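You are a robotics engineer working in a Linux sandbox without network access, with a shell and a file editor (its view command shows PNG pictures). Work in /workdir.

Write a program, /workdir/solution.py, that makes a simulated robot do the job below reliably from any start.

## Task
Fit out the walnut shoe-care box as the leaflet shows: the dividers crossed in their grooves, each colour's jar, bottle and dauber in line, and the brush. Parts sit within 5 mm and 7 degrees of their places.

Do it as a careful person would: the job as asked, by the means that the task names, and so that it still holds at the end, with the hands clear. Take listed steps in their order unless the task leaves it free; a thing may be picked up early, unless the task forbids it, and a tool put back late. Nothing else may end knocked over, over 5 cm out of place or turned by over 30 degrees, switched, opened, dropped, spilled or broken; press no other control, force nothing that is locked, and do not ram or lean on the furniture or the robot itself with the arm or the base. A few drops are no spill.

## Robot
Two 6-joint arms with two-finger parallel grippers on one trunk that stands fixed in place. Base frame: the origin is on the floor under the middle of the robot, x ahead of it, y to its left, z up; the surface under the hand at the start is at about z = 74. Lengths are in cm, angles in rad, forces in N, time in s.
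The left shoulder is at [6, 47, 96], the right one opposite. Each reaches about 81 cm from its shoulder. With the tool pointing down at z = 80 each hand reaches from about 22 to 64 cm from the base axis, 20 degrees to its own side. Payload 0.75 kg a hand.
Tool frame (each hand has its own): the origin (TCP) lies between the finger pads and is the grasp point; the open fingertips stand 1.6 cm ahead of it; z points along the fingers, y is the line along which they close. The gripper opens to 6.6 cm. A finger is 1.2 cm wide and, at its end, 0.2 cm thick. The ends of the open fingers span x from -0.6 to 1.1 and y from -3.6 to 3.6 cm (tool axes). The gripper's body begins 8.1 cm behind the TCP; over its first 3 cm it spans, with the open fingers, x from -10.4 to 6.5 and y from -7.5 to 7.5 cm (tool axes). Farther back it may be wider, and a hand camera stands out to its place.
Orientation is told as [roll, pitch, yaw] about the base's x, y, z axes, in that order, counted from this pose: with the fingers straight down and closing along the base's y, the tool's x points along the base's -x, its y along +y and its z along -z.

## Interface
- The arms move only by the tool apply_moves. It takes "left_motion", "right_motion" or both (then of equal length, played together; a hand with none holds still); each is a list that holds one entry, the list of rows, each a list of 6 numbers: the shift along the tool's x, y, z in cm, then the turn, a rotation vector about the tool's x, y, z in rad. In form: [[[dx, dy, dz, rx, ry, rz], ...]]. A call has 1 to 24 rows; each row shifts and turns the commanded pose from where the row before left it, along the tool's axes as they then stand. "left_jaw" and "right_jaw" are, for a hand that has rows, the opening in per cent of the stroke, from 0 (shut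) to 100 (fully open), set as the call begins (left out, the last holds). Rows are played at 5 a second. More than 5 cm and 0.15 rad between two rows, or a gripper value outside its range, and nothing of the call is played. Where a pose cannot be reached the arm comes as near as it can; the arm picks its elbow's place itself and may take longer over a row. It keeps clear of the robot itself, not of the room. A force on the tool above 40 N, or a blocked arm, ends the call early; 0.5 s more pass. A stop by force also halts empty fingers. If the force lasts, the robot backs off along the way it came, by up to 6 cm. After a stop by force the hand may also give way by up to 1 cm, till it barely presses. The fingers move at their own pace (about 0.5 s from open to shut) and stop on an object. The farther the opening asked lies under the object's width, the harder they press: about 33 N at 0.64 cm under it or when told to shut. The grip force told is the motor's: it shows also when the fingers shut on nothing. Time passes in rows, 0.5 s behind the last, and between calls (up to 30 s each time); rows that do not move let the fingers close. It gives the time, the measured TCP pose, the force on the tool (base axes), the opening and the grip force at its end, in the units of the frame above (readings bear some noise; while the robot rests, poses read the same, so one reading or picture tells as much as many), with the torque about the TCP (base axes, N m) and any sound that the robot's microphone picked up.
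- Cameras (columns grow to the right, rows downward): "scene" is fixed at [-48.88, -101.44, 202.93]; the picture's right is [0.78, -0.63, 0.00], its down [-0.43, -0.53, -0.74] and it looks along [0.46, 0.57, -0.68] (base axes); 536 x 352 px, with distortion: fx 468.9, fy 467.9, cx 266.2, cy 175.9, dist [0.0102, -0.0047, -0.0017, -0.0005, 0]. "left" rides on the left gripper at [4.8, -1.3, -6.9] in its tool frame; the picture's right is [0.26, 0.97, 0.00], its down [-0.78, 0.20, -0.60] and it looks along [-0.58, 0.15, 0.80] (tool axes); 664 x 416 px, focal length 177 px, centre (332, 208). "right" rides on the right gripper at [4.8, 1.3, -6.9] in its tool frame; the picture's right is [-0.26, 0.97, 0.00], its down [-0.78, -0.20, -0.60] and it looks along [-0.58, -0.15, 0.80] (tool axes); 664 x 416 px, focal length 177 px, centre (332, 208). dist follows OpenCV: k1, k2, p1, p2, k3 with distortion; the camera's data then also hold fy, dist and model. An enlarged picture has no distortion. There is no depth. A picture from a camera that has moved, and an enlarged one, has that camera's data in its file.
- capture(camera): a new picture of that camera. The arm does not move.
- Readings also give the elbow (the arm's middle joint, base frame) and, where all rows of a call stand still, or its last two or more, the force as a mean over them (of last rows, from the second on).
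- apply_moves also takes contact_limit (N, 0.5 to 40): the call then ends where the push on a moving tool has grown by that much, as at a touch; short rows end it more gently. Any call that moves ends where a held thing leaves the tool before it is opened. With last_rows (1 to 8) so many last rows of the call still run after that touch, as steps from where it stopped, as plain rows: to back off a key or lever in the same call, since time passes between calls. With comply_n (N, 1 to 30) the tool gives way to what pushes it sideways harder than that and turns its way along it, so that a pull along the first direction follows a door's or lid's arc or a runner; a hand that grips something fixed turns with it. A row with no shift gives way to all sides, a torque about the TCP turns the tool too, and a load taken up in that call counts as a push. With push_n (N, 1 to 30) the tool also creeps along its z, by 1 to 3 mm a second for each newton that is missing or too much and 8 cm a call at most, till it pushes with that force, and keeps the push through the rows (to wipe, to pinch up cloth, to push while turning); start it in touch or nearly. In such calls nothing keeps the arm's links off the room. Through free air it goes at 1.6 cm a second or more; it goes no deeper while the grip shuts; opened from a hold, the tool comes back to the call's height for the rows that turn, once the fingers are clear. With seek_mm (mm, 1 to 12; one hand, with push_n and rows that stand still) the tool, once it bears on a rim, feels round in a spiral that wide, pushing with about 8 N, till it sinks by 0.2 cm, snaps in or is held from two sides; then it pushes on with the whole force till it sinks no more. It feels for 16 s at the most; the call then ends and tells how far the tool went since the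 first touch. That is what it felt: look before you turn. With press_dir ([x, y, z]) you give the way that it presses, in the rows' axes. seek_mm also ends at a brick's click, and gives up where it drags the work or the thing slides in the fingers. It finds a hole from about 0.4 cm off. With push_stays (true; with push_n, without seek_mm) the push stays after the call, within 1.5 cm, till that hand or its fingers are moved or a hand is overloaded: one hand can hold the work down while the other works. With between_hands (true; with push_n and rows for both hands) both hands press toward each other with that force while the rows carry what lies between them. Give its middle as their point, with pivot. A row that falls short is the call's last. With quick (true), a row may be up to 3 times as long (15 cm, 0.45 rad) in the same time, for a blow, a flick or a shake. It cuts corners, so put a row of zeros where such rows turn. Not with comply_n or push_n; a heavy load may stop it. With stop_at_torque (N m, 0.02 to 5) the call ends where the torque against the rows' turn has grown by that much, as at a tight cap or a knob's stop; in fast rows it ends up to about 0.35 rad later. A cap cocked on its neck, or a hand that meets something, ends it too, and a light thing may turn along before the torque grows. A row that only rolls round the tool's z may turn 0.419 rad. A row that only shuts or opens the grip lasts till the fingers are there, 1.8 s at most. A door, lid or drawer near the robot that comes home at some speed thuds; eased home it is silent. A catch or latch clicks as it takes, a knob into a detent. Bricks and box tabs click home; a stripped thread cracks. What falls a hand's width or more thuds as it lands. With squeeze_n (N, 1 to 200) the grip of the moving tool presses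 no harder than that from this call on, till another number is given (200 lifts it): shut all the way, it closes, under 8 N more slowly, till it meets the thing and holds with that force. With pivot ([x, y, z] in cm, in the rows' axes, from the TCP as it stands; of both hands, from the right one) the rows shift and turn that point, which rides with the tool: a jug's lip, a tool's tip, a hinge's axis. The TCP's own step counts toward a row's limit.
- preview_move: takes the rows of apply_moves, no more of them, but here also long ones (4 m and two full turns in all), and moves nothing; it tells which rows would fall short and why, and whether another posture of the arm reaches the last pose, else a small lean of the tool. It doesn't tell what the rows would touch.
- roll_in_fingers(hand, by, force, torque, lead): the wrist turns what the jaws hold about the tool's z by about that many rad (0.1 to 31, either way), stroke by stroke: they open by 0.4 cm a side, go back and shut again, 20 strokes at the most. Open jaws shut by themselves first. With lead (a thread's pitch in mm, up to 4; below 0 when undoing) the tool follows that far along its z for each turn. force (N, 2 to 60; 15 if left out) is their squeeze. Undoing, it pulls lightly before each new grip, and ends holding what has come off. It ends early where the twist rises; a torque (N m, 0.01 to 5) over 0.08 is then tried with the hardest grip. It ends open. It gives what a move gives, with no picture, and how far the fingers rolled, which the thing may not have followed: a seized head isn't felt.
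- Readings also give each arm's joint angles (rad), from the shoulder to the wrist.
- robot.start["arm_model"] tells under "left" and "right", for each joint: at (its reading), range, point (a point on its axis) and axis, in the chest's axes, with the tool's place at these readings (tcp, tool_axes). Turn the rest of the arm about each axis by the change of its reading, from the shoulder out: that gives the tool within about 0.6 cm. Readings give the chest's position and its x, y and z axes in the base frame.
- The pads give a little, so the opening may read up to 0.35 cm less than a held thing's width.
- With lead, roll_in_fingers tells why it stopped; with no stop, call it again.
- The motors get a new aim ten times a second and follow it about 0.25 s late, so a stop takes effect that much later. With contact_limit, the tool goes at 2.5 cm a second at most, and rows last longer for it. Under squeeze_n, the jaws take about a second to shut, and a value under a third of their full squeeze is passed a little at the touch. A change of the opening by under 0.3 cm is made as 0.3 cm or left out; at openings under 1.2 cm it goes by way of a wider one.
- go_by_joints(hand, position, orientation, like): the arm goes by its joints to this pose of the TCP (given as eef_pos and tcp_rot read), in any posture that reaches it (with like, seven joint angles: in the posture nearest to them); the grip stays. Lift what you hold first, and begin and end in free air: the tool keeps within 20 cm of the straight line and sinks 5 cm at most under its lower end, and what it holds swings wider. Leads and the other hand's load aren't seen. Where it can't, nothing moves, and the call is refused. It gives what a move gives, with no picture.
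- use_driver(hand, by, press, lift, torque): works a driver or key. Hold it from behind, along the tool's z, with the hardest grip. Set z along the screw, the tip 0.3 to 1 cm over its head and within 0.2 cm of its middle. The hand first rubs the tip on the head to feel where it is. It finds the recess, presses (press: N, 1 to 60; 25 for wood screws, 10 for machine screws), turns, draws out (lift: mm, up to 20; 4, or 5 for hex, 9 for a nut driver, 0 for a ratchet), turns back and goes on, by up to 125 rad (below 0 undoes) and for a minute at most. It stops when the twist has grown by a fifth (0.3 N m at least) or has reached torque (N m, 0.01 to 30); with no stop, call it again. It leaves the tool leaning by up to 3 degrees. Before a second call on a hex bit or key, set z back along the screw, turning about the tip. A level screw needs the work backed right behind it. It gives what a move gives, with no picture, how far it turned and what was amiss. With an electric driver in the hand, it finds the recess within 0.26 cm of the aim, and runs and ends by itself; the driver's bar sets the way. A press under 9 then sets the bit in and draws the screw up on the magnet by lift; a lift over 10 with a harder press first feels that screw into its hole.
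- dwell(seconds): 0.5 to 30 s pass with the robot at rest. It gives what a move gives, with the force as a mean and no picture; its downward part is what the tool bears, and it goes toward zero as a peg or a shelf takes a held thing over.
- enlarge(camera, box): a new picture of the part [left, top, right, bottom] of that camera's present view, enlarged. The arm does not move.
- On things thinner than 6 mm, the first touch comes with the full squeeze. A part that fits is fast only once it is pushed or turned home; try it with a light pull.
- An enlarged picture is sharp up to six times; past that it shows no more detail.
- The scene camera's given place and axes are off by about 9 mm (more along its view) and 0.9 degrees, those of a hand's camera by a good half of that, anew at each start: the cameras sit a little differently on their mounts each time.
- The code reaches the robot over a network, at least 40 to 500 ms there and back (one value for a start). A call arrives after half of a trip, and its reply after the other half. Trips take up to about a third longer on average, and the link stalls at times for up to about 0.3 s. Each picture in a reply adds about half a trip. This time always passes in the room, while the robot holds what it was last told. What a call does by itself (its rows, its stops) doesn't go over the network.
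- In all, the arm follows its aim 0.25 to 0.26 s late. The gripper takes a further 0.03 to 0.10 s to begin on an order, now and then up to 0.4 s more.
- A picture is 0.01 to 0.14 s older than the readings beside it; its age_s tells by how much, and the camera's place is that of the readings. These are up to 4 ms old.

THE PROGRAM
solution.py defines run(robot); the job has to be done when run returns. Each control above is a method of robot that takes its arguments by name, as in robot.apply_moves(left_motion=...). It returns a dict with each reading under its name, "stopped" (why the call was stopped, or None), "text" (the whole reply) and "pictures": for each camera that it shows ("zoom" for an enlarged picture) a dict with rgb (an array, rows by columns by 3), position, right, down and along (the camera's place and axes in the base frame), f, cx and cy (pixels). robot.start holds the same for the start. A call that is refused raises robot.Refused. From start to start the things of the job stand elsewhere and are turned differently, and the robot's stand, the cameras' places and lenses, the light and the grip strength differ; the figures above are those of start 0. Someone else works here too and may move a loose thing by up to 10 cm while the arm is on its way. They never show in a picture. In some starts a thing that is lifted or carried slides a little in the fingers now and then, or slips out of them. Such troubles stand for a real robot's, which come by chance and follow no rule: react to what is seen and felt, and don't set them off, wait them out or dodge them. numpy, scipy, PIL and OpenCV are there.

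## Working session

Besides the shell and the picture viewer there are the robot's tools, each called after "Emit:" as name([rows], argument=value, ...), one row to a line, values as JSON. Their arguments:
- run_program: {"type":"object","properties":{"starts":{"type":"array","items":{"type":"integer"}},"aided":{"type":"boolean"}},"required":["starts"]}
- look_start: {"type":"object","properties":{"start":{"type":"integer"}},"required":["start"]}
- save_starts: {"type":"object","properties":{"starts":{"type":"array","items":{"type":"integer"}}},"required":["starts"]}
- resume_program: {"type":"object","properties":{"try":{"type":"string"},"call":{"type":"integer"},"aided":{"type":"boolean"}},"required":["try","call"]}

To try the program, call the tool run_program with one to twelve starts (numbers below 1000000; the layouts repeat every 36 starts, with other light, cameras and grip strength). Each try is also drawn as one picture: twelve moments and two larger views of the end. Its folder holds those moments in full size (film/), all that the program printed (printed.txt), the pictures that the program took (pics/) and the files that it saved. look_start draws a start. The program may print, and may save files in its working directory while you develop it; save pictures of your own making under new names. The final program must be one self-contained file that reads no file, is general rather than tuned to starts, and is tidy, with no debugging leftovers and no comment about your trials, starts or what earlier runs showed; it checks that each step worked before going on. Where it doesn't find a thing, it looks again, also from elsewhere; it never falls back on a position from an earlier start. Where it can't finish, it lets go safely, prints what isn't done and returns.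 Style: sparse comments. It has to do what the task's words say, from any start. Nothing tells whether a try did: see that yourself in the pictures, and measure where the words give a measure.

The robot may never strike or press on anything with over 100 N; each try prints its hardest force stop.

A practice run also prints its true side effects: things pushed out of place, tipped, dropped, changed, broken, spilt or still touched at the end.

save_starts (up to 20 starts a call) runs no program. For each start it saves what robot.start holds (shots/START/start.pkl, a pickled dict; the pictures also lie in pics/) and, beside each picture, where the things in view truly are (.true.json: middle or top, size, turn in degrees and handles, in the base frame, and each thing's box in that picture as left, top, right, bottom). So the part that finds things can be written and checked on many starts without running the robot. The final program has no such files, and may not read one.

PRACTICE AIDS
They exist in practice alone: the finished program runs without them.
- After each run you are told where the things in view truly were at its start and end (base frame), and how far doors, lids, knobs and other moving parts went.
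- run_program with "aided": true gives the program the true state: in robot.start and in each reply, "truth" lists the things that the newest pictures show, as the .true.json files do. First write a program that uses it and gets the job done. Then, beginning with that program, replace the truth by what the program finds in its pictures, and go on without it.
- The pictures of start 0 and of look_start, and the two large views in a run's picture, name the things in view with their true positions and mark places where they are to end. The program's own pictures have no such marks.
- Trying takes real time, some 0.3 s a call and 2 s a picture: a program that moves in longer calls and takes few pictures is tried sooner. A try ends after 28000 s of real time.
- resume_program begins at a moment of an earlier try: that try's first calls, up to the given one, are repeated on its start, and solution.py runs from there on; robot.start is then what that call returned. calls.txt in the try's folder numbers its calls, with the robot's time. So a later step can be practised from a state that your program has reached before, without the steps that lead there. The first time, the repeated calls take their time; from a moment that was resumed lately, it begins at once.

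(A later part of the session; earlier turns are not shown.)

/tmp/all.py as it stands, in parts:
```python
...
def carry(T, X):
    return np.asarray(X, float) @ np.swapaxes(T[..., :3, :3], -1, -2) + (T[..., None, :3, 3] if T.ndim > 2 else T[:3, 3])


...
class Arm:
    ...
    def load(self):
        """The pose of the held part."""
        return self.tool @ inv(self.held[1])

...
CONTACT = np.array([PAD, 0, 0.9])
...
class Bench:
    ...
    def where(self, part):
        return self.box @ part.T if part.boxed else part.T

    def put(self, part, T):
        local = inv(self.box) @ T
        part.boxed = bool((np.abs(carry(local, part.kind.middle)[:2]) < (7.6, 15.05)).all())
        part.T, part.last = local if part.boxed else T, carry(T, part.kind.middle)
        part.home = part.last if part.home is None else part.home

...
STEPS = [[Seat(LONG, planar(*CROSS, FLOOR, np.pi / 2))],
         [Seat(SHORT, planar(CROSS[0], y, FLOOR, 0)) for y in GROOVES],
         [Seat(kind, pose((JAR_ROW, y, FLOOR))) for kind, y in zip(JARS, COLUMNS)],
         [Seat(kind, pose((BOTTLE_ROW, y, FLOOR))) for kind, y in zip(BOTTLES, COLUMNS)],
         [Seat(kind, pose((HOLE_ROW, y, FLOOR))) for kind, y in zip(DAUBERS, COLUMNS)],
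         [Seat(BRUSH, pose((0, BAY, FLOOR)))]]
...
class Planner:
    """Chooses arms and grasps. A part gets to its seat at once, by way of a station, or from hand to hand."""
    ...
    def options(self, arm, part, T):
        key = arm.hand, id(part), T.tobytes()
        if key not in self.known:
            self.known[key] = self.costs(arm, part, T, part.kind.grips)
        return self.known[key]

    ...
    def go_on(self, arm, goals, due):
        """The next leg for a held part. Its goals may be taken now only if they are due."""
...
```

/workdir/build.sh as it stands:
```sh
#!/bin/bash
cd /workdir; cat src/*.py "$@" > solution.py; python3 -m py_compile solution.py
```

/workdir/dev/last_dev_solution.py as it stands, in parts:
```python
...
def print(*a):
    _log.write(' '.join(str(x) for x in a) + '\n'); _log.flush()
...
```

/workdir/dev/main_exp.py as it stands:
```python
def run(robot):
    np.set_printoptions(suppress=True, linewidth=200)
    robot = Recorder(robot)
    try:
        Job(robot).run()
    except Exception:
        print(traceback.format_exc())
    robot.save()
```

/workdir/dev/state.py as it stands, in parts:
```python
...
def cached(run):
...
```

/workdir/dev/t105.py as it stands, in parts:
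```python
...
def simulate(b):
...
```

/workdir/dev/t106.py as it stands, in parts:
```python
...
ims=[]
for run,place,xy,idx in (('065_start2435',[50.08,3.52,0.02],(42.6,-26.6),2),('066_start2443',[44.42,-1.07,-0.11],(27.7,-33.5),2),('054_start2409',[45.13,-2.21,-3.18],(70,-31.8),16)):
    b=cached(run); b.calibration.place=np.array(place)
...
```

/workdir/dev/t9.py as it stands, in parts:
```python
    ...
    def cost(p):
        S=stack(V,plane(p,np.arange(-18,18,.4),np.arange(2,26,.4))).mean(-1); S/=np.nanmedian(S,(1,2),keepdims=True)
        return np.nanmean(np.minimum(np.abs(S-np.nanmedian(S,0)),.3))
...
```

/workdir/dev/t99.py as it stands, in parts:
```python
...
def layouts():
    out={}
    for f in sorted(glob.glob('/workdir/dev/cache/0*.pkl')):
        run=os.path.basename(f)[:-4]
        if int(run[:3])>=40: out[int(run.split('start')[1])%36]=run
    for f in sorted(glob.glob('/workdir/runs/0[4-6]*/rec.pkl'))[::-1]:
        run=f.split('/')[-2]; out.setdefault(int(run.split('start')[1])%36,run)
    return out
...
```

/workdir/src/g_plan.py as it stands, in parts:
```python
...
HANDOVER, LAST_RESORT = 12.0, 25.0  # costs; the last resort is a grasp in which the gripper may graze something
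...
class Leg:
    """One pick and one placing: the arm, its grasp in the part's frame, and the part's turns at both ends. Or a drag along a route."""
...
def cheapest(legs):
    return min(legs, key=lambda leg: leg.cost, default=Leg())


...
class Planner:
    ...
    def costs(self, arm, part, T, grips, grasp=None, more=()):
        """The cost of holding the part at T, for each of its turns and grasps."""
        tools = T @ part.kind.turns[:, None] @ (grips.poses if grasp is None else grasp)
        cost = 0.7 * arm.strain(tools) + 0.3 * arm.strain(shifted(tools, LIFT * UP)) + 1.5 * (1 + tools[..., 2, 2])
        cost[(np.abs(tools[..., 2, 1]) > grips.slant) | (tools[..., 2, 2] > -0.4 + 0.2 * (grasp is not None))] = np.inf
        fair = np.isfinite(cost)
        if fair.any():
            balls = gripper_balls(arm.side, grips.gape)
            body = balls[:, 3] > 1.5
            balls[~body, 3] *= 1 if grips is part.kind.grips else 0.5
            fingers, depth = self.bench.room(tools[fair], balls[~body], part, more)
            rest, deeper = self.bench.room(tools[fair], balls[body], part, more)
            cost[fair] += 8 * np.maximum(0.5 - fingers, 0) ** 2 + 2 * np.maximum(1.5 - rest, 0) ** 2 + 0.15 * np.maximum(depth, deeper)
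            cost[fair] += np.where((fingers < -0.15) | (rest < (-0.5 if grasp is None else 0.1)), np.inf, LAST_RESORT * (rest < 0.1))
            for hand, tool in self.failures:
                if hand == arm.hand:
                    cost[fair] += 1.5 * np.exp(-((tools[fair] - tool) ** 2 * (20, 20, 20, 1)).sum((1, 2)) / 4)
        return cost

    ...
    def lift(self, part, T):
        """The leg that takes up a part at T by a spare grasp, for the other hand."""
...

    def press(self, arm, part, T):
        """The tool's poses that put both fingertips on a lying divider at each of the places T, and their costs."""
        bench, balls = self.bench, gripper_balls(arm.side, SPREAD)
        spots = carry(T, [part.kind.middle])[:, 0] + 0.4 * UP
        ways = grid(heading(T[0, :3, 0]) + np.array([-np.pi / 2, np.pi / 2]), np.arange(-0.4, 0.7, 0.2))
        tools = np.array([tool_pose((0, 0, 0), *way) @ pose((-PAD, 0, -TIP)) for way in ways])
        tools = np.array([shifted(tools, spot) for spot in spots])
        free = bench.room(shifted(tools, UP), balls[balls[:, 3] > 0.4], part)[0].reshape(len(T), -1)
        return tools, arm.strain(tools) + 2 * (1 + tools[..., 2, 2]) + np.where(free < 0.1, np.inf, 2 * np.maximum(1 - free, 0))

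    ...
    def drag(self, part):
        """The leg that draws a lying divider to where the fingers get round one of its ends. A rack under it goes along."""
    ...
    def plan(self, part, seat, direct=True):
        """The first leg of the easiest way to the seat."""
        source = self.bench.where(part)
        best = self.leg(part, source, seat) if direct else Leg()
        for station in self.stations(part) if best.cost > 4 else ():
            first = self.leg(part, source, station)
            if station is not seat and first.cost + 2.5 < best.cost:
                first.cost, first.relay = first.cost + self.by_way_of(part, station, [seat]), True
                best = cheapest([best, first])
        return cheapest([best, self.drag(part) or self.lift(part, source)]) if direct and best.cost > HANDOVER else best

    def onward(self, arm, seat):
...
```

View /workdir/view/a.png

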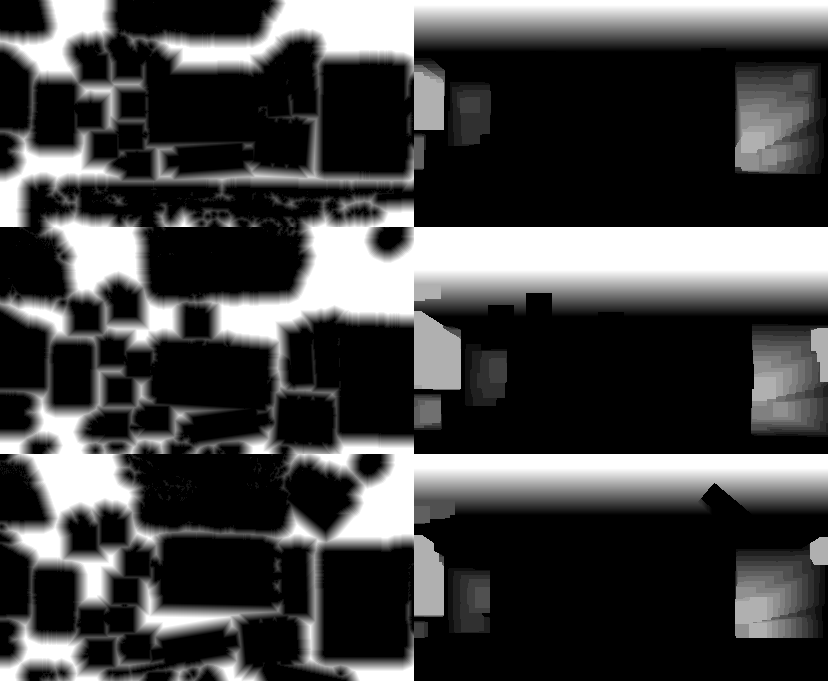

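```bash
cd /workdir/dev && cat > t107.py <<'E'
from t105 import *
for run,place,xy,idx in (('065_start2435',[50.08,3.52,0.02],(42.6,-26.6),2),('054_start2409',[45.13,-2.21,-3.18],(70,-31.8),16)):
    b=cached(run); b.calibration.place=np.array(place)
    part=min(b.parts,key=lambda p:np.linalg.norm(p.last[:2]-xy)); kind=part.kind
    for s in [s for st in STEPS for s in st][:1 if idx==2 else 16]:
        p=next(p for p in b.parts if p.kind is s.kind and p.seat is None); b.put(p,b.where(s)); p.seat=s
    pl=Planner(b); arm=b.arms[1]; T=b.where(part); cost=pl.options(arm,part,T).min(0)+kind.grips.awkward; part.T=None
    goals=STEPS[1][:1] if idx==2 else STEPS[-1]
    for g in np.argsort(cost)[:22]:
        if cost[g]>8: break
        arm.held,arm.grips,arm.opening=(part,kind.grips.poses[g]),kind.grips,kind.grips.width; t=time.time()
        leg=pl.go_on(arm,goals,True); G=kind.grips.poses[g]
        print(kind.name,'x %.1f lean %d'%(carry(G,CONTACT)[0],math.degrees(math.asin(G[0,2]))),round(cost[g],1),'->',round(float(leg.cost),1),leg.arm and leg.arm.hand,'spare'*(leg.grips is kind.spare),leg.arm and 'x %.1f lean %d'%(carry(leg.turns[0]@leg.grasp,CONTACT)[0],math.degrees(math.asin((leg.turns[0]@leg.grasp)[0,2]))),round(time.time()-t,1))
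E
timeout 500 python3 t107.py
```

```text
short divider x 2.9 lean 0 0.4 -> 18.7 left  x -2.9 lean 56 0.3
short divider x -2.9 lean 0 0.4 -> 1.4 left spare x 1.2 lean -29 1.3
short divider x 2.9 lean 8 0.4 -> 27.7 left  x -2.9 lean 56 0.3
short divider x -2.9 lean 8 0.4 -> 1.4 left spare x 1.3 lean 0 1.1
short divider x 2.9 lean 16 0.6 -> 1.3 left spare x -1.2 lean 29 1.0
short divider x -2.9 lean 16 0.7 -> 19.9 left  x 2.9 lean -48 0.3
short divider x 2.9 lean 24 0.8 -> 1.5 left spare x -1.4 lean 40 1.0
short divider x -2.9 lean -8 0.9 -> 1.3 left spare x 1.2 lean -29 1.0
short divider x 2.9 lean 32 0.9 -> 2.0 left spare x -3.6 lean 40 0.9
short divider x -2.9 lean -16 0.9 -> 1.3 left spare x 1.4 lean -39 1.0
short divider x 2.9 lean 40 1.0 -> 2.4 left spare x 5.2 lean 0 0.7
short divider x 2.9 lean 44 1.1 -> 2.4 left spare x 5.2 lean 0 0.7
short divider x 2.9 lean -8 1.1 -> 16.0 left  x -2.9 lean 52 0.3
short divider x -2.9 lean 24 1.2 -> 16.0 left  x 2.9 lean -40 0.3
short divider x 2.9 lean 48 1.2 -> 2.4 left spare x 5.2 lean 0 0.7
short divider x 2.9 lean -16 1.4 -> 14.6 left  x -2.9 lean 44 0.3
short divider x -2.9 lean 32 1.7 -> 14.4 left  x 2.9 lean -32 0.3
short divider x -2.9 lean -24 1.7 -> 1.5 left spare x 3.4 lean -29 1.1
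short divider x 2.9 lean -24 1.8 -> 14.3 left  x -2.9 lean 40 0.3
short divider x -2.9 lean 40 1.9 -> 14.2 left  x 2.9 lean -24 0.3
short divider x -2.9 lean 44 2.0 -> 14.1 left  x 2.9 lean -16 0.3
short divider x 2.9 lean -32 2.1 -> 13.9 left  x -2.9 lean 32 0.4
brush x -2.5 lean 32 1.0 -> 20.4 left  x 2.5 lean -40 1.3
brush x -2.5 lean 40 1.0 -> 20.0 left  x 2.5 lean -24 1.3
brush x -2.5 lean 44 1.3 -> 19.9 left  x 2.5 lean -24 1.5
brush x -0.0 lean 40 1.3 -> 20.9 left  x 2.5 lean -40 0.9
brush x -0.0 lean 44 1.4 -> 20.3 left  x 2.5 lean -32 1.0
brush x -2.5 lean 24 1.5 -> 21.0 left  x 2.5 lean -48 1.1
brush x 2.5 lean -32 1.5 -> 20.0 left  x -0.0 lean 44 1.3
brush x -2.5 lean 48 1.5 -> 19.7 left  x 2.5 lean -16 1.5
brush x -0.0 lean 48 1.5 -> 20.4 left  x 2.5 lean -32 1.1
brush x -0.0 lean 32 1.7 -> 21.3 left  x 2.5 lean -48 1.0
brush x -2.5 lean 52 1.7 -> 18.2 left  x 2.5 lean -8 1.7
brush x 2.5 lean -40 1.7 -> 19.7 left  x -2.5 lean 32 1.7
brush x -0.0 lean 52 1.9 -> 20.1 left  x 2.5 lean -24 1.1
brush x 0.0 lean -44 1.9 -> 20.7 left  x -2.5 lean 40 1.1
brush x 2.5 lean -44 1.9 -> 19.8 left  x -2.5 lean 32 1.7
brush x 0.0 lean -40 1.9 -> 20.6 left  x -2.5 lean 40 1.1
brush x -2.5 lean 56 1.9 -> 17.3 left  x 2.5 lean -8 1.7
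brush x 2.5 lean -24 1.9 -> 20.1 left  x -2.5 lean 40 1.5
brush x 0.0 lean -48 2.0 -> 20.2 left  x -2.5 lean 32 1.2
brush x -2.5 lean 59 2.0 -> 16.1 left  x 2.5 lean 0 1.8
brush x 2.5 lean -48 2.0 -> 19.6 left  x -2.5 lean 24 1.8
brush x -0.0 lean 56 2.1 -> 20.1 left  x 2.5 lean -24 1.2
```

```bash
cd /workdir && python3 - <<'E'
p='src/g_plan.py'; s=open(p).read()
def rep(a,b):
    global s
    assert s.count(a)==1,a
    s=s.replace(a,b)
rep("(rest < (-0.5 if grasp is None else 0.1))","(rest < -0.5)")
rep('''    def press(self, arm, part, T):
''','''    def offer(self, part, T, seat):
        """The leg that takes up a part at T by a plain grasp, leaning aside so that the other hand can take it over."""
        grips, legs = part.kind.grips, []
        aside = np.abs(carry(grips.poses, [(0, 0, -10)])[:, 0, 0])
        later = 2 * HANDOVER + min(self.options(arm, part, self.bench.where(seat)).min() for arm in self.bench.arms)
        for arm in self.bench.arms:
            cost = self.options(arm, part, T) + grips.awkward + np.maximum(9 - aside, 0) + later
            t, g = np.unravel_index(cost.argmin(), cost.shape)
            legs.append(Leg(cost[t, g], part, None, arm, grips, grips.poses[g], part.kind.turns[[t]]))
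        return cheapest(legs)

    def press(self, arm, part, T):
''')
rep('''        return cheapest([best, self.drag(part) or self.lift(part, source)]) if direct and best.cost > HANDOVER else best
''','''        if direct and best.cost > HANDOVER:
            return cheapest([best, self.offer(part, source, seat), self.drag(part) or self.lift(part, source)])
        return best
''')
open(p,'w').write(s)
E
cat > dev/nostation.py <<'E'

# ---- practice only: no stations on the table, so that parts go from hand to hand
_plain_stations = Planner.stations
Planner.stations = lambda self, part: [s for s in _plain_stations(self, part) if s.boxed]
E
cd dev; cat > t108.py <<'E'
from t105 import *
if sys.argv[2]=='none': exec(open('nostation.py').read())
for k,run in sorted(layouts().items())[int(sys.argv[1])::2]:
    print(k,run,simulate(cached(run)),flush=True)
E
export OMP_NUM_THREADS=1 OPENBLAS_NUM_THREADS=1; for m in all none; do (timeout 270 python3 t108.py 0 $m > /tmp/l0.txt 2>&1 &) ; timeout 270 python3 t108.py 1 $m > /tmp/l1.txt 2>&1; sleep 15; echo $m $(cat /tmp/l0.txt /tmp/l1.txt | wc -l); cat /tmp/l0.txt /tmp/l1.txt | grep -v "\[\]$"; done
```

```text
all 36
none 36
6 055_start2418 [('short divider', 25.9, 'lift')]
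8 040_start2096 [('short divider', 25.4, 'lift'), ('short divider', 26.4, 'lift')]
12 040_start2136 [('brush', 33.2, 'lift')]
16 058_start2428 [('short divider', 27.7, 'lift')]
24 062_start2436 [('short divider', 25.0, 'lift')]
3 054_start2415 [('short divider', 27.4, 'lift')]
5 048_start2345 [('brush', 31.1, 'lift')]
11 057_start2423 [('short divider', 25.7, 'lift'), ('short divider', 26.0, 'lift')]
13 041_start2065 [('short divider', 25.4, 'lift'), ('short divider', 25.5, 'lift'), ('brush', 32.7, 'lift')]
15 040_start2031 [('short divider', 25.2, 'lift'), ('short divider', 25.4, 'lift')]
19 061_start2431 [('short divider', 25.8, 'lift'), ('short divider', 26.1, 'lift')]
23 065_start2435 [('short divider', 26.0, 'lift')]
25 052_start2401 [('short divider', 27.3, 'lift')]
29 065_start2441 [('short divider', 25.9, 'lift')]
31 066_start2443 [('short divider', 28.6, 'lift')]
33 054_start2409 [('brush', 27.7, 'lift')]
```

```bash
cd /workdir && ./build.sh dev/hook.py dev/nostation.py dev/main_exp.py
```

```text
(no output)
```

Emit:
run_program(starts=[2456,2461,2471,2481], aided=true)

```text
start 2456: the program ran to its end; ended at 1064 s after 541 calls; force stops 0; side effects: none; picture: runs/071_start2456/film.png
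truly, at the start (base frame, cm): walnut shoe-care box middle [48.4, 1.7, 76.2], turned -109.0 degrees; long divider middle [30.1, -2.1, 76.5], turned -73.0 degrees; short divider middle [32.9, -19.2, 76.5], turned 3.0 degrees; short divider middle [33.1, -23.4, 76.5], turned 3.0 degrees; short divider middle [33.3, -27.6, 76.5], turned 3.0 degrees; black polish jar middle [45.5, 26.1, 76.6], turned 83.0 degrees; black tint bottle middle [37.6, 32.4, 78.2], turned 92.0 degrees; black dauber middle [58.3, -26.5, 79.8], turned -80.0 degrees; brown polish jar middle [25.2, 18.3, 76.6], turned -113.0 degrees; brown tint bottle middle [67.9, 29.0, 78.2], turned -145.0 degrees; brown dauber middle [50.0, -28.0, 79.8], turned -80.0 degrees; red polish jar middle [56.9, 23.1, 76.6], turned -7.0 degrees; red tint bottle middle [37.7, 24.5, 78.2], turned -75.0 degrees; red dauber middle [45.8, -28.7, 79.8], turned -80.0 degrees; blue polish jar middle [26.2, 38.8, 76.6], turned 63.0 degrees; blue tint bottle middle [46.1, 35.5, 78.2], turned -168.0 degrees
truly, at the end (base frame, cm): walnut shoe-care box middle [48.4, 1.7, 76.2], turned -108.0 degrees; long divider middle [48.3, 4.7, 76.7], turned -109.0 degrees; short divider middle [46.4, -0.8, 76.7], turned 162.0 degrees; short divider middle [48.2, 4.7, 76.7], turned -19.0 degrees; short divider middle [50.1, 10.1, 76.7], turned 162.0 degrees; black polish jar middle [48.3, 13.7, 77.6], turned 64.0 degrees; black tint bottle middle [53.7, 12.0, 79.2], turned 28.0 degrees; black dauber middle [58.0, 10.6, 80.2], turned -8.0 degrees; brown polish jar middle [46.6, 8.1, 77.6], turned -162.0 degrees; brown tint bottle middle [52.1, 6.4, 79.2], turned -149.0 degrees; brown dauber middle [56.2, 5.1, 80.2], turned 20.0 degrees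; red polish jar middle [44.7, 2.6, 77.6], turned -26.0 degrees; red tint bottle middle [50.4, 0.8, 79.2], turned 161.0 degrees; red dauber middle [54.3, -0.4, 80.2], turned -175.0 degrees; blue polish jar middle [42.8, -2.8, 77.6], turned -105.0 degrees; blue tint bottle middle [48.4, -4.6, 79.2], turned 53.0 degrees

start 2461: the program ran to its end; ended at 1603 s after 682 calls; force stops 0; side effects: none; picture: runs/071_start2461/film.png
truly, at the start (base frame, cm): walnut shoe-care box middle [46.2, 9.8, 76.2], turned -91.0 degrees; long divider middle [31.0, 10.3, 76.5], turned -86.0 degrees; short divider middle [36.8, -16.6, 76.5], turned -10.0 degrees; short divider middle [36.1, -20.7, 76.5], turned -10.0 degrees; short divider middle [35.3, -24.9, 76.5], turned -10.0 degrees; black polish jar middle [64.8, 17.7, 76.6], turned -153.0 degrees; black tint bottle middle [40.9, 39.5, 78.2], turned 76.0 degrees; black dauber middle [59.2, -25.1, 79.8], turned -94.0 degrees; brown polish jar middle [30.5, 27.5, 76.6], turned -85.0 degrees; brown tint bottle middle [61.5, 47.1, 78.2], turned 114.0 degrees; brown dauber middle [50.8, -24.4, 79.8], turned -94.0 degrees; red polish jar middle [61.7, 9.6, 76.6], turned -57.0 degrees; red tint bottle middle [30.8, 35.5, 78.2], turned 53.0 degrees; red dauber middle [46.6, -24.1, 79.8], turned -94.0 degrees; blue polish jar middle [63.6, 25.5, 76.6], turned 66.0 degrees; blue tint bottle middle [49.5, 33.5, 78.2], turned -115.0 degrees
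truly, at the end (base frame, cm): walnut shoe-care box middle [46.2, 9.9, 76.2], turned -91.0 degrees; long divider middle [45.2, 12.7, 76.7], turned -91.0 degrees; short divider middle [45.1, 6.8, 76.7], turned 179.0 degrees; short divider middle [45.2, 12.6, 76.7], turned 179.0 degrees; short divider middle [45.3, 18.4, 76.7], turned 179.0 degrees; black polish jar middle [42.6, 21.3, 77.6], turned -94.0 degrees; black tint bottle middle [48.3, 21.5, 79.2], turned 60.0 degrees; black dauber middle [52.7, 21.2, 80.2], turned -81.0 degrees; brown polish jar middle [42.5, 15.6, 77.6], turned -86.0 degrees; brown tint bottle middle [48.3, 15.5, 79.2], turned 83.0 degrees; brown dauber middle [52.5, 15.5, 80.2], turned 10.0 degrees; red polish jar middle [42.4, 9.8, 77.6], turned -28.0 degrees; red tint bottle middle [48.1, 9.7, 79.2], turned -38.0 degrees; red dauber middle [52.5, 9.6, 80.2], turned 40.0 degrees; blue polish jar middle [42.2, 4.1, 77.6], turned 35.0 degrees; blue tint bottle middle [48.0, 3.8, 79.2], turned -176.0 degrees

start 2471: the program ran to its end; ended at 1096 s after 535 calls; force stops 0; side effects: none; picture: runs/071_start2471/film.png
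truly, at the start (base frame, cm): walnut shoe-care box middle [52.1, 1.2, 76.2], turned -89.0 degrees; long divider middle [38.4, -1.0, 76.5], turned -85.0 degrees; short divider middle [43.3, -18.1, 76.5], turned -4.0 degrees; short divider middle [43.0, -22.3, 76.5], turned -4.0 degrees; short divider middle [42.7, -26.5, 76.5], turned -4.0 degrees; black polish jar middle [54.3, 22.3, 76.6], turned 153.0 degrees; black tint bottle middle [41.8, 30.5, 78.2], turned -90.0 degrees; black dauber middle [68.0, -27.4, 79.8], turned -82.0 degrees; brown polish jar middle [36.3, 20.7, 76.6], turned 57.0 degrees; brown tint bottle middle [65.4, 34.1, 78.2], turned 47.0 degrees; brown dauber middle [59.7, -28.5, 79.8], turned -82.0 degrees; red polish jar middle [66.4, 23.8, 76.6], turned -67.0 degrees; red tint bottle middle [51.2, 35.5, 78.2], turned -99.0 degrees; red dauber middle [55.5, -29.1, 79.8], turned -82.0 degrees; blue polish jar middle [44.6, 23.2, 76.6], turned -63.0 degrees; blue tint bottle middle [64.0, 14.8, 78.2], turned -176.0 degrees
truly, at the end (base frame, cm): walnut shoe-care box middle [52.1, 1.1, 76.2], turned -89.0 degrees; long divider middle [50.9, 3.9, 76.7], turned -89.0 degrees; short divider middle [50.9, 3.8, 76.7], turned 1.0 degrees; short divider middle [51.0, -1.9, 76.7], turned -179.0 degrees; short divider middle [50.9, 9.6, 76.7], turned -179.0 degrees; black polish jar middle [47.9, 12.4, 77.6], turned 154.0 degrees; black tint bottle middle [53.6, 12.6, 79.2], turned -134.0 degrees; black dauber middle [58.1, 12.7, 80.2], turned -7.0 degrees; brown polish jar middle [48.1, 6.6, 77.6], turned 1.0 degrees; brown tint bottle middle [53.8, 6.8, 79.2], turned 17.0 degrees; brown dauber middle [58.2, 6.9, 80.2], turned -141.0 degrees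; red polish jar middle [48.2, 0.9, 77.6], turned -82.0 degrees; red tint bottle middle [54.1, 0.8, 79.2], turned 126.0 degrees; red dauber middle [58.3, 1.2, 80.2], turned -157.0 degrees; blue polish jar middle [48.4, -5.1, 77.6], turned 178.0 degrees; blue tint bottle middle [54.3, -4.8, 79.2], turned 140.0 degrees

start 2481: the program ran to its end; ended at 1011 s after 500 calls; force stops 0; side effects: none; picture: runs/071_start2481/film.png
truly, at the start (base frame, cm): walnut shoe-care box middle [48.9, -3.0, 76.2], turned 89.0 degrees; long divider middle [27.2, 4.0, 76.5], turned -80.0 degrees; short divider middle [28.6, -14.5, 76.5], turned 5.0 degrees; short divider middle [29.0, -18.7, 76.5], turned 5.0 degrees; short divider middle [29.4, -22.9, 76.5], turned 5.0 degrees; black polish jar middle [44.2, 24.7, 76.6], turned 171.0 degrees; black tint bottle middle [35.0, 34.6, 78.2], turned 17.0 degrees; black dauber middle [53.5, -26.1, 79.8], turned -88.0 degrees; brown polish jar middle [27.4, 20.9, 76.6], turned -122.0 degrees; brown tint bottle middle [59.9, 37.1, 78.2], turned -79.0 degrees; brown dauber middle [45.2, -26.4, 79.8], turned -88.0 degrees; red polish jar middle [52.3, 21.1, 76.6], turned 58.0 degrees; red tint bottle middle [25.6, 32.2, 78.2], turned 116.0 degrees; red dauber middle [41.0, -26.5, 79.8], turned -88.0 degrees; blue polish jar middle [35.6, 25.8, 76.6], turned -62.0 degrees; blue tint bottle middle [62.2, 28.4, 78.2], turned -59.0 degrees
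truly, at the end (base frame, cm): walnut shoe-care box middle [48.9, -3.1, 76.2], turned 89.0 degrees; long divider middle [50.0, -5.8, 76.7], turned -91.0 degrees; short divider middle [49.9, -5.8, 76.7], turned 179.0 degrees; short divider middle [49.9, -11.6, 76.7], turned -1.0 degrees; short divider middle [50.0, 0.0, 76.7], turned 179.0 degrees; black polish jar middle [53.0, -14.5, 77.6], turned -116.0 degrees; black tint bottle middle [46.9, -14.6, 79.2], turned 121.0 degrees; black dauber middle [42.5, -14.3, 80.2], turned -76.0 degrees; brown polish jar middle [53.0, -8.6, 77.6], turned 147.0 degrees; brown tint bottle middle [47.2, -8.7, 79.2], turned -65.0 degrees; brown dauber middle [42.7, -8.6, 80.2], turned -75.0 degrees; red polish jar middle [53.0, -3.1, 77.6], turned 117.0 degrees; red tint bottle middle [47.3, -3.0, 79.2], turned -125.0 degrees; red dauber middle [42.6, -2.8, 80.2], turned -45.0 degrees; blue polish jar middle [53.0, 2.7, 77.6], turned 72.0 degrees; blue tint bottle middle [47.4, 3.0, 79.2], turned -90.0 degrees
```

```bash
cd /workdir; for d in $(ls -d runs/07[1-9]_*); do echo == $d; grep -nE "MISHAP|  drag|spare|Not in|Trace|take|ABANDON|fitted" $d/log.txt | cut -c1-150; done
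```

```text
== runs/071_start2456
101:  pick short divider right lean 32 cost 25.5  spare
112:  take short divider left score 0.61 off [-0.11  0.01 -0.09 -0.   -0.    0.  ] cost 14.5
114:  take short divider left score 0.57 off [-0.02 -0.01  0.02 -0.01  0.01 -0.  ] cost 14.5
128:  pick short divider right lean 40 cost 26.4  spare
139:  take short divider left score 0.56 off [-0.01  0.09 -0.02 -0.    0.   -0.  ] cost 14.3
141:  take short divider left score 0.54 off [ 0.01  0.01 -0.05  0.   -0.   -0.  ] cost 14.3
435:The box is fitted out.
== runs/071_start2461
99:MISHAP the short divider can't be put down as it is held opening 0.49 [42.3  7.5 84.3]
103:  take short divider left score 0.59 off [-0.04  0.09  0.04 -0.    0.01 -0.  ] cost 14.4
105:  take short divider left score 0.57 off [ 0.03 -0.01  0.02  0.   -0.    0.  ] cost 14.4
119:  pick short divider right lean 40 cost 25.4  spare
130:  take short divider left score 0.56 off [ 0.03  0.21  0.02 -0.    0.   -0.  ] cost 14.3
132:  take short divider left score 0.56 off [ 0.04  0.02 -0.    0.   -0.   -0.  ] cost 14.3
146:  pick short divider right lean 40 cost 25.5  spare
157:  take short divider left score 0.55 off [-0.    0.29  0.06  0.   -0.    0.  ] cost 14.5
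159:  take short divider left score 0.55 off [ 0.   -0.03 -0.01  0.   -0.    0.  ] cost 14.5
450:MISHAP the box isn't where it was opening 2.01 [51.   4.1 91.7]
478:  pick brush right lean 40 cost 32.7  spare
485:MISHAP the fingers missed the brush opening 4.71 [ 66.7 -12.   79. ]
486:  pick brush right lean -40 cost 33.1  spare
493:MISHAP the fingers missed the brush opening 4.83 [ 67.6 -11.9  78.5]
500:  pick brush right lean 32 cost 38.1  spare
507:MISHAP the fingers missed the brush opening 4.71 [ 67.7 -11.2  79.1]
508:  pick brush right lean -32 cost 38.1  spare
514:MISHAP the fingers missed the brush opening 4.9 [ 68.3 -11.6  78.5]
539:Not in place: brush
== runs/071_start2471
119:  pick short divider right lean 40 cost 26.0  spare
130:  take short divider left score 0.51 off [-0.06  0.13 -0.13  0.05  0.04 -0.02] cost 14.2
132:  take short divider left score 0.43 off [ 0.09 -0.12  0.07 -0.04 -0.03  0.01] cost 14.2
189:MISHAP stopped in row 8 (left hand): the held thing left the tool; the commanded pose is now the measured one opening 0.0 [36.7 20.6 83.7]
437:The box is fitted out.
== runs/071_start2481
369:  pick brush right lean 40 cost 28.0  spare
380:  take brush left score 0.64 off [ 0.02 -0.07 -0.29 -0.01  0.01  0.01] cost 48.3
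382:  take brush left score 0.6 off [-0.02 -0.02 -0.07  0.    0.   -0.  ] cost 48.3
411:The box is fitted out.
```

```bash
cd /workdir && sed -n 440,540p runs/071_start2461/log.txt | grep -v "box fit\|inspect" | cut -c1-160; python3 - <<'E'
import pickle
R=pickle.load(open('/workdir/runs/071_start2461/rec.pkl','rb')); last=None
for i,(n,k,r) in enumerate(R['calls']):
    for t in r.get('truth',[]):
        if 'brush' in t['name'] and (t['centre'],t['yaw'],t['tilt'])!=last: last=(t['centre'],t['yaw'],t['tilt']); print(i,last,t.get('size'))
E
```

```text
   [call 557 picture 122]
   held [0.23, 0.38] 92 [-0.931  0.221 -0.304 -0.015 -0.153 -0.013]
   watched [0.27, 0.26] 97 [-0.232  0.    -0.661 -0.    -0.038  0.   ]
   [call 565 picture 123]
   [call 566 picture 124]
   held [0.46, 0.66] 69 [ 1.59   0.092 -0.856 -0.005  0.11  -0.001]
Recovering: the box isn't where it was.
MISHAP the box isn't where it was opening 2.01 [51.   4.1 91.7]
   [call 572 picture 125]
   [call 574 picture 126]
   [call 577 picture 127]
   [call 582 picture 128]
   [call 583 picture 129]
   held [0.58, 0.6] 59 [ 0.164 -0.079 -0.068  0.008  0.008  0.006]
   watched [0.72, 0.72] 71 [ 0.13   0.    -0.039 -0.     0.011 -0.   ]
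   hover [0.04  0.03  0.073 0.008 0.01  0.   ]
   work 3.7 2.8 left 2.78 [ 0.001  0.031 -2.78   0.003 -0.003  0.004]
   work 2.8 2.3 left 2.1 [ 0.115  0.057 -2.107  0.004 -0.007 -0.001]
   work 2.3 -0.3 left -0.05 [-0.031 -0.076  0.052 -0.006  0.     0.004]
   [call 594 picture 130]
  placed blue dauber [ 0.06  0.05 -0.12  0.    0.   -0.  ]
   [call 597 picture 131]
   [call 600 picture 132]
  pick brush right lean 40 cost 32.7  spare
   [call 604 picture 133]
  confirm brush right score 0.53 off [ 0.01  0.11  0.    0.    0.   -0.01]
   down [-0.063  0.047 -0.008  0.004 -0.001  0.005]
   opening 4.71 [-0.17  -0.083 -0.299 -0.006 -0.001  0.007]
Recovering: the fingers missed the brush.
MISHAP the fingers missed the brush opening 4.71 [ 66.7 -12.   79. ]
  pick brush right lean -40 cost 33.1  spare
   [call 614 picture 134]
  confirm brush right score 0.52 off [ 0.74  0.35 -0.05  0.    0.    0.02]
   down [-0.025  0.     0.19   0.    -0.006 -0.001]
   opening 4.83 [-0.102 -0.149 -0.162 -0.01  -0.007  0.002]
Recovering: the fingers missed the brush.
MISHAP the fingers missed the brush opening 4.83 [ 67.6 -11.9  78.5]
   [call 626 picture 135]
   [call 628 picture 136]
   [call 631 picture 137]
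   find brush 28 1.73 0 [67.92 -8.63 76.47  0.    0.    1.  ]
  pick brush right lean 32 cost 38.1  spare
   [call 633 picture 138]
  confirm brush right score 0.44 off [-0.01  0.01  0.06  0.    0.    0.  ]
   down [ 0.085 -0.041 -0.077  0.002 -0.002 -0.001]
   opening 4.71 [-0.044 -0.165 -0.319 -0.009  0.003  0.001]
Recovering: the fingers missed the brush.
MISHAP the fingers missed the brush opening 4.71 [ 67.7 -11.2  79.1]
  pick brush right lean -32 cost 38.1  spare
   [call 643 picture 139]
  confirm brush right score 0.55 off [ 0.5   0.25 -0.06  0.    0.    0.02]
   down [-0.019  0.037 -0.14  -0.003  0.006  0.003]
   opening 4.9 [ 0.078  0.033 -0.066 -0.01  -0.002  0.008]
Recovering: the fingers missed the brush.
MISHAP the fingers missed the brush opening 4.9 [ 68.3 -11.6  78.5]
   [call 655 picture 140]
   [call 657 picture 141]
   [call 660 picture 142]
   find brush 28 1.59 0 [68.52 -8.35 76.47  0.    0.    1.  ]
   [call 662 picture 143]
   [call 664 picture 144]
   [call 667 picture 145]
   find brush 28 1.62 0 [68.53 -8.33 76.45  0.    0.    1.  ]
   [call 669 picture 146]
   [call 671 picture 147]
   [call 674 picture 148]
   find brush 28 1.61 0 [68.52 -8.34 76.46  0.    0.    1.  ]
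   [call 676 picture 149]
   [call 678 picture 150]
   [call 681 picture 151]
   find brush 28 1.61 0 [68.52 -8.36 76.48  0.    0.    1.  ]
Not in place: brush
```

```bash
cd /workdir && ls && cat dev/t75.py && python3 dev/t75.py 071_start2461 133 134 138 139; grep -n "brush" runs/071_start2461/log.txt | head -50
```

```text
__pycache__
build.sh
dev
final.sh
final_030.py
final_045.py
final_049.py
final_050.py
final_059.py
final_067.py
pics
runs
shots
solution.py
src
src_019
src_021
src_023
src_025
src_027
src_029
src_041
src_044
src_050
src_054
src_059
src_064
src_065
src_066
start0
view
from state import *
P=pictures(sys.argv[1]); ims=[]
for k in map(int,sys.argv[2:]):
    print(k,P[k-1][0],[(t['name'][:5],t['centre'],t['yaw'],t['tilt']) for t in P[k-1][3] if 'divider' in t['name']])
    im=cv2.imdecode(P[k-1][1]['rgb'],1)[:330,60:604,::-1].copy(); cv2.putText(im,str(k),(5,20),0,.7,(0,255,255),2); ims.append(im)
ims+=[ims[0]*0]*(-len(ims)%3)
cv2.imwrite('/workdir/view/a.png',np.vstack([np.hstack(ims[i:i+3]) for i in range(0,len(ims),3)]))
133 right [('long ', [45.2, 12.7, 76.7], -91.0, 0), ('short', [45.1, 6.8, 76.7], 179.0, 0), ('short', [45.2, 12.6, 76.7], 179.0, 0), ('short', [45.3, 18.4, 76.7], 179.0, 0)]
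134 right [('long ', [45.2, 12.7, 76.7], -91.0, 0), ('short', [45.1, 6.8, 76.7], 179.0, 0), ('short', [45.2, 12.6, 76.7], 179.0, 0), ('short', [45.3, 18.4, 76.7], 179.0, 0)]
138 right [('long ', [45.2, 12.7, 76.7], -91.0, 0), ('short', [45.1, 6.8, 76.7], 179.0, 0), ('short', [45.2, 12.6, 76.7], 179.0, 0), ('short', [45.3, 18.4, 76.7], 179.0, 0)]
139 right [('long ', [45.2, 12.7, 76.7], -91.0, 0), ('short', [45.1, 6.8, 76.7], 179.0, 0), ('short', [45.2, 12.6, 76.7], 179.0, 0), ('short', [45.3, 18.4, 76.7], 179.0, 0)]
53:   find brush 1 1.94 0 [66.89 -9.26 76.49  0.    0.    1.  ]
478:  pick brush right lean 40 cost 32.7  spare
481:  confirm brush right score 0.53 off [ 0.01  0.11  0.    0.    0.   -0.01]
484:Recovering: the fingers missed the brush.
485:MISHAP the fingers missed the brush opening 4.71 [ 66.7 -12.   79. ]
486:  pick brush right lean -40 cost 33.1  spare
489:  confirm brush right score 0.52 off [ 0.74  0.35 -0.05  0.    0.    0.02]
492:Recovering: the fingers missed the brush.
493:MISHAP the fingers missed the brush opening 4.83 [ 67.6 -11.9  78.5]
499:   find brush 28 1.73 0 [67.92 -8.63 76.47  0.    0.    1.  ]
500:  pick brush right lean 32 cost 38.1  spare
503:  confirm brush right score 0.44 off [-0.01  0.01  0.06  0.    0.    0.  ]
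506:Recovering: the fingers missed the brush.
507:MISHAP the fingers missed the brush opening 4.71 [ 67.7 -11.2  79.1]
508:  pick brush right lean -32 cost 38.1  spare
510:  confirm brush right score 0.55 off [ 0.5   0.25 -0.06  0.    0.    0.02]
513:Recovering: the fingers missed the brush.
514:MISHAP the fingers missed the brush opening 4.9 [ 68.3 -11.6  78.5]
520:   find brush 28 1.59 0 [68.52 -8.35 76.47  0.    0.    1.  ]
526:   find brush 28 1.62 0 [68.53 -8.33 76.45  0.    0.    1.  ]
532:   find brush 28 1.61 0 [68.52 -8.34 76.46  0.    0.    1.  ]
538:   find brush 28 1.61 0 [68.52 -8.36 76.48  0.    0.    1.  ]
539:Not in place: brush
```

```bash
cd /workdir && wc -l src/*.py && grep -n "def close_on" -A55 src/h_job.py
```

```text
   107 src/a_geometry.py
   260 src/b_shapes.py
   238 src/c_vision.py
   265 src/d_arm.py
   327 src/e_world.py
   362 src/f_bench.py
   278 src/g_plan.py
   378 src/h_job.py
  2215 total
16:    def close_on(self, arm, leg, goal):
17-        arm.grip(0)
18-        print("   opening", arm.opening, gap(arm.tool, goal).round(3))  # dbg
19-        if not -0.45 < arm.opening - leg.grips.width < 0.25 + skew(leg.grasp):
20-            self.planner.failures.append((arm.hand, goal))
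21-            raise Mishap("the fingers missed the %s" % leg.part.kind.name)
22-
23-    def confirm(self, arm, part, turned):
24-        """Looks at a part from close by before it is touched, and gives its pose."""
25-        bench, kind = self.bench, part.kind
26-        shot = bench.shoot(arm)
27-        bench.check_box(shot)
28-        T = bench.where(part) @ turned
29-        score, seen = bench.measure_either(part, T, [shot], 0.3, 0.0 if T[2, 2] > 0.999 else 0.03)
30-        print("  confirm", kind.name, arm.hand, "score", round(score, 2), "off", gap(T, seen).round(2))  # dbg
31-        if score < (0.21 if kind.flat else 0.27) - 0.02 * (SEARCHES - part.searches):
32-            part.T = None
33-            raise Mishap("the %s isn't where it was" % kind.name)
34-        bench.put(part, seen)
35-        if not bench.roll_call(shot, part) or seen[:3, 2] @ T[:3, 2] < 0.9:
36-            raise Mishap("something has moved")
37-        return seen
38-
39-    def pick(self, leg):
40-        bench, arm, part, kind = self.bench, leg.arm, leg.part, leg.part.kind
41-        bench.call(arm)
42-        arm.jaw, self.detours = OPEN, 0
43-        T = bench.where(part) @ leg.turns[0]
44-        tip = carry(T @ leg.grasp, (PAD, 0, TIP))[2]
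45-        above = max(1.0, (carry(T, kind.balls[:, :3])[:, 2] + kind.balls[:, 3]).max() - tip) + 0.6
46-        bench.travel(arm, arm.angles(shifted(T @ leg.grasp, (above + 2.5) * UP))[0])
47-        print("  pick", kind.name, arm.hand, "lean", round(math.degrees(math.asin(leg.grasp[0, 2]))), "cost", round(leg.cost, 1), "relay" * leg.relay, "spare" * (leg.seat is None))  # dbg
48-        seen = self.confirm(arm, part, leg.turns[0])
49-        goal = seen @ leg.grasp
50-        arm.jaw = min(OPEN, leg.grips.gape + (0.0 if kind.flat else 2.5) * skew(leg.grasp))
51-        goal = shifted(goal, max(0, TABLE + 0.05 - carry(goal, arm.balls[:, :3])[:, 2].min()) * UP)
52-        arm.glide(shifted(goal, above * UP))
53-        arm.settle(goal, CONTACT, 0.15)
54-        arm.descend(goal, CONTACT)
55-        grasp = inv(seen) @ arm.tool
56-        print("   down", gap(arm.tool, goal).round(3))  # dbg
57-        self.close_on(arm, leg, goal)
58-        grasp = grasp @ pose((0, carry(inv(grasp), carry(leg.grasp, CONTACT))[1], 0))
59-        arm.held, arm.grips = (part, grasp), leg.grips
60-        part.T, part.searches, part.vain = None, SEARCHES, []
61-        arm.glide(shifted(arm.tool, LIFT * UP), 1.2, False)
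62-        self.see_held(arm, bench.shoot(arm), trim=False)
63-
64-    def drag(self, leg):
65-        """Presses two fingertips on a lying divider, draws it along and looks where it has got to."""
66-        bench, arm, part, planned = self.bench, leg.arm, leg.part, leg.part.last
67-        bench.call(arm)
68-        arm.jaw = SPREAD
69-        bench.travel(arm, arm.angles(shifted(leg.route[0], 5 * UP))[0])
70-        self.confirm(arm, part, np.eye(4))
71-        route, rack = shifted(leg.route, part.last - planned), bench.rack_under(part)
```

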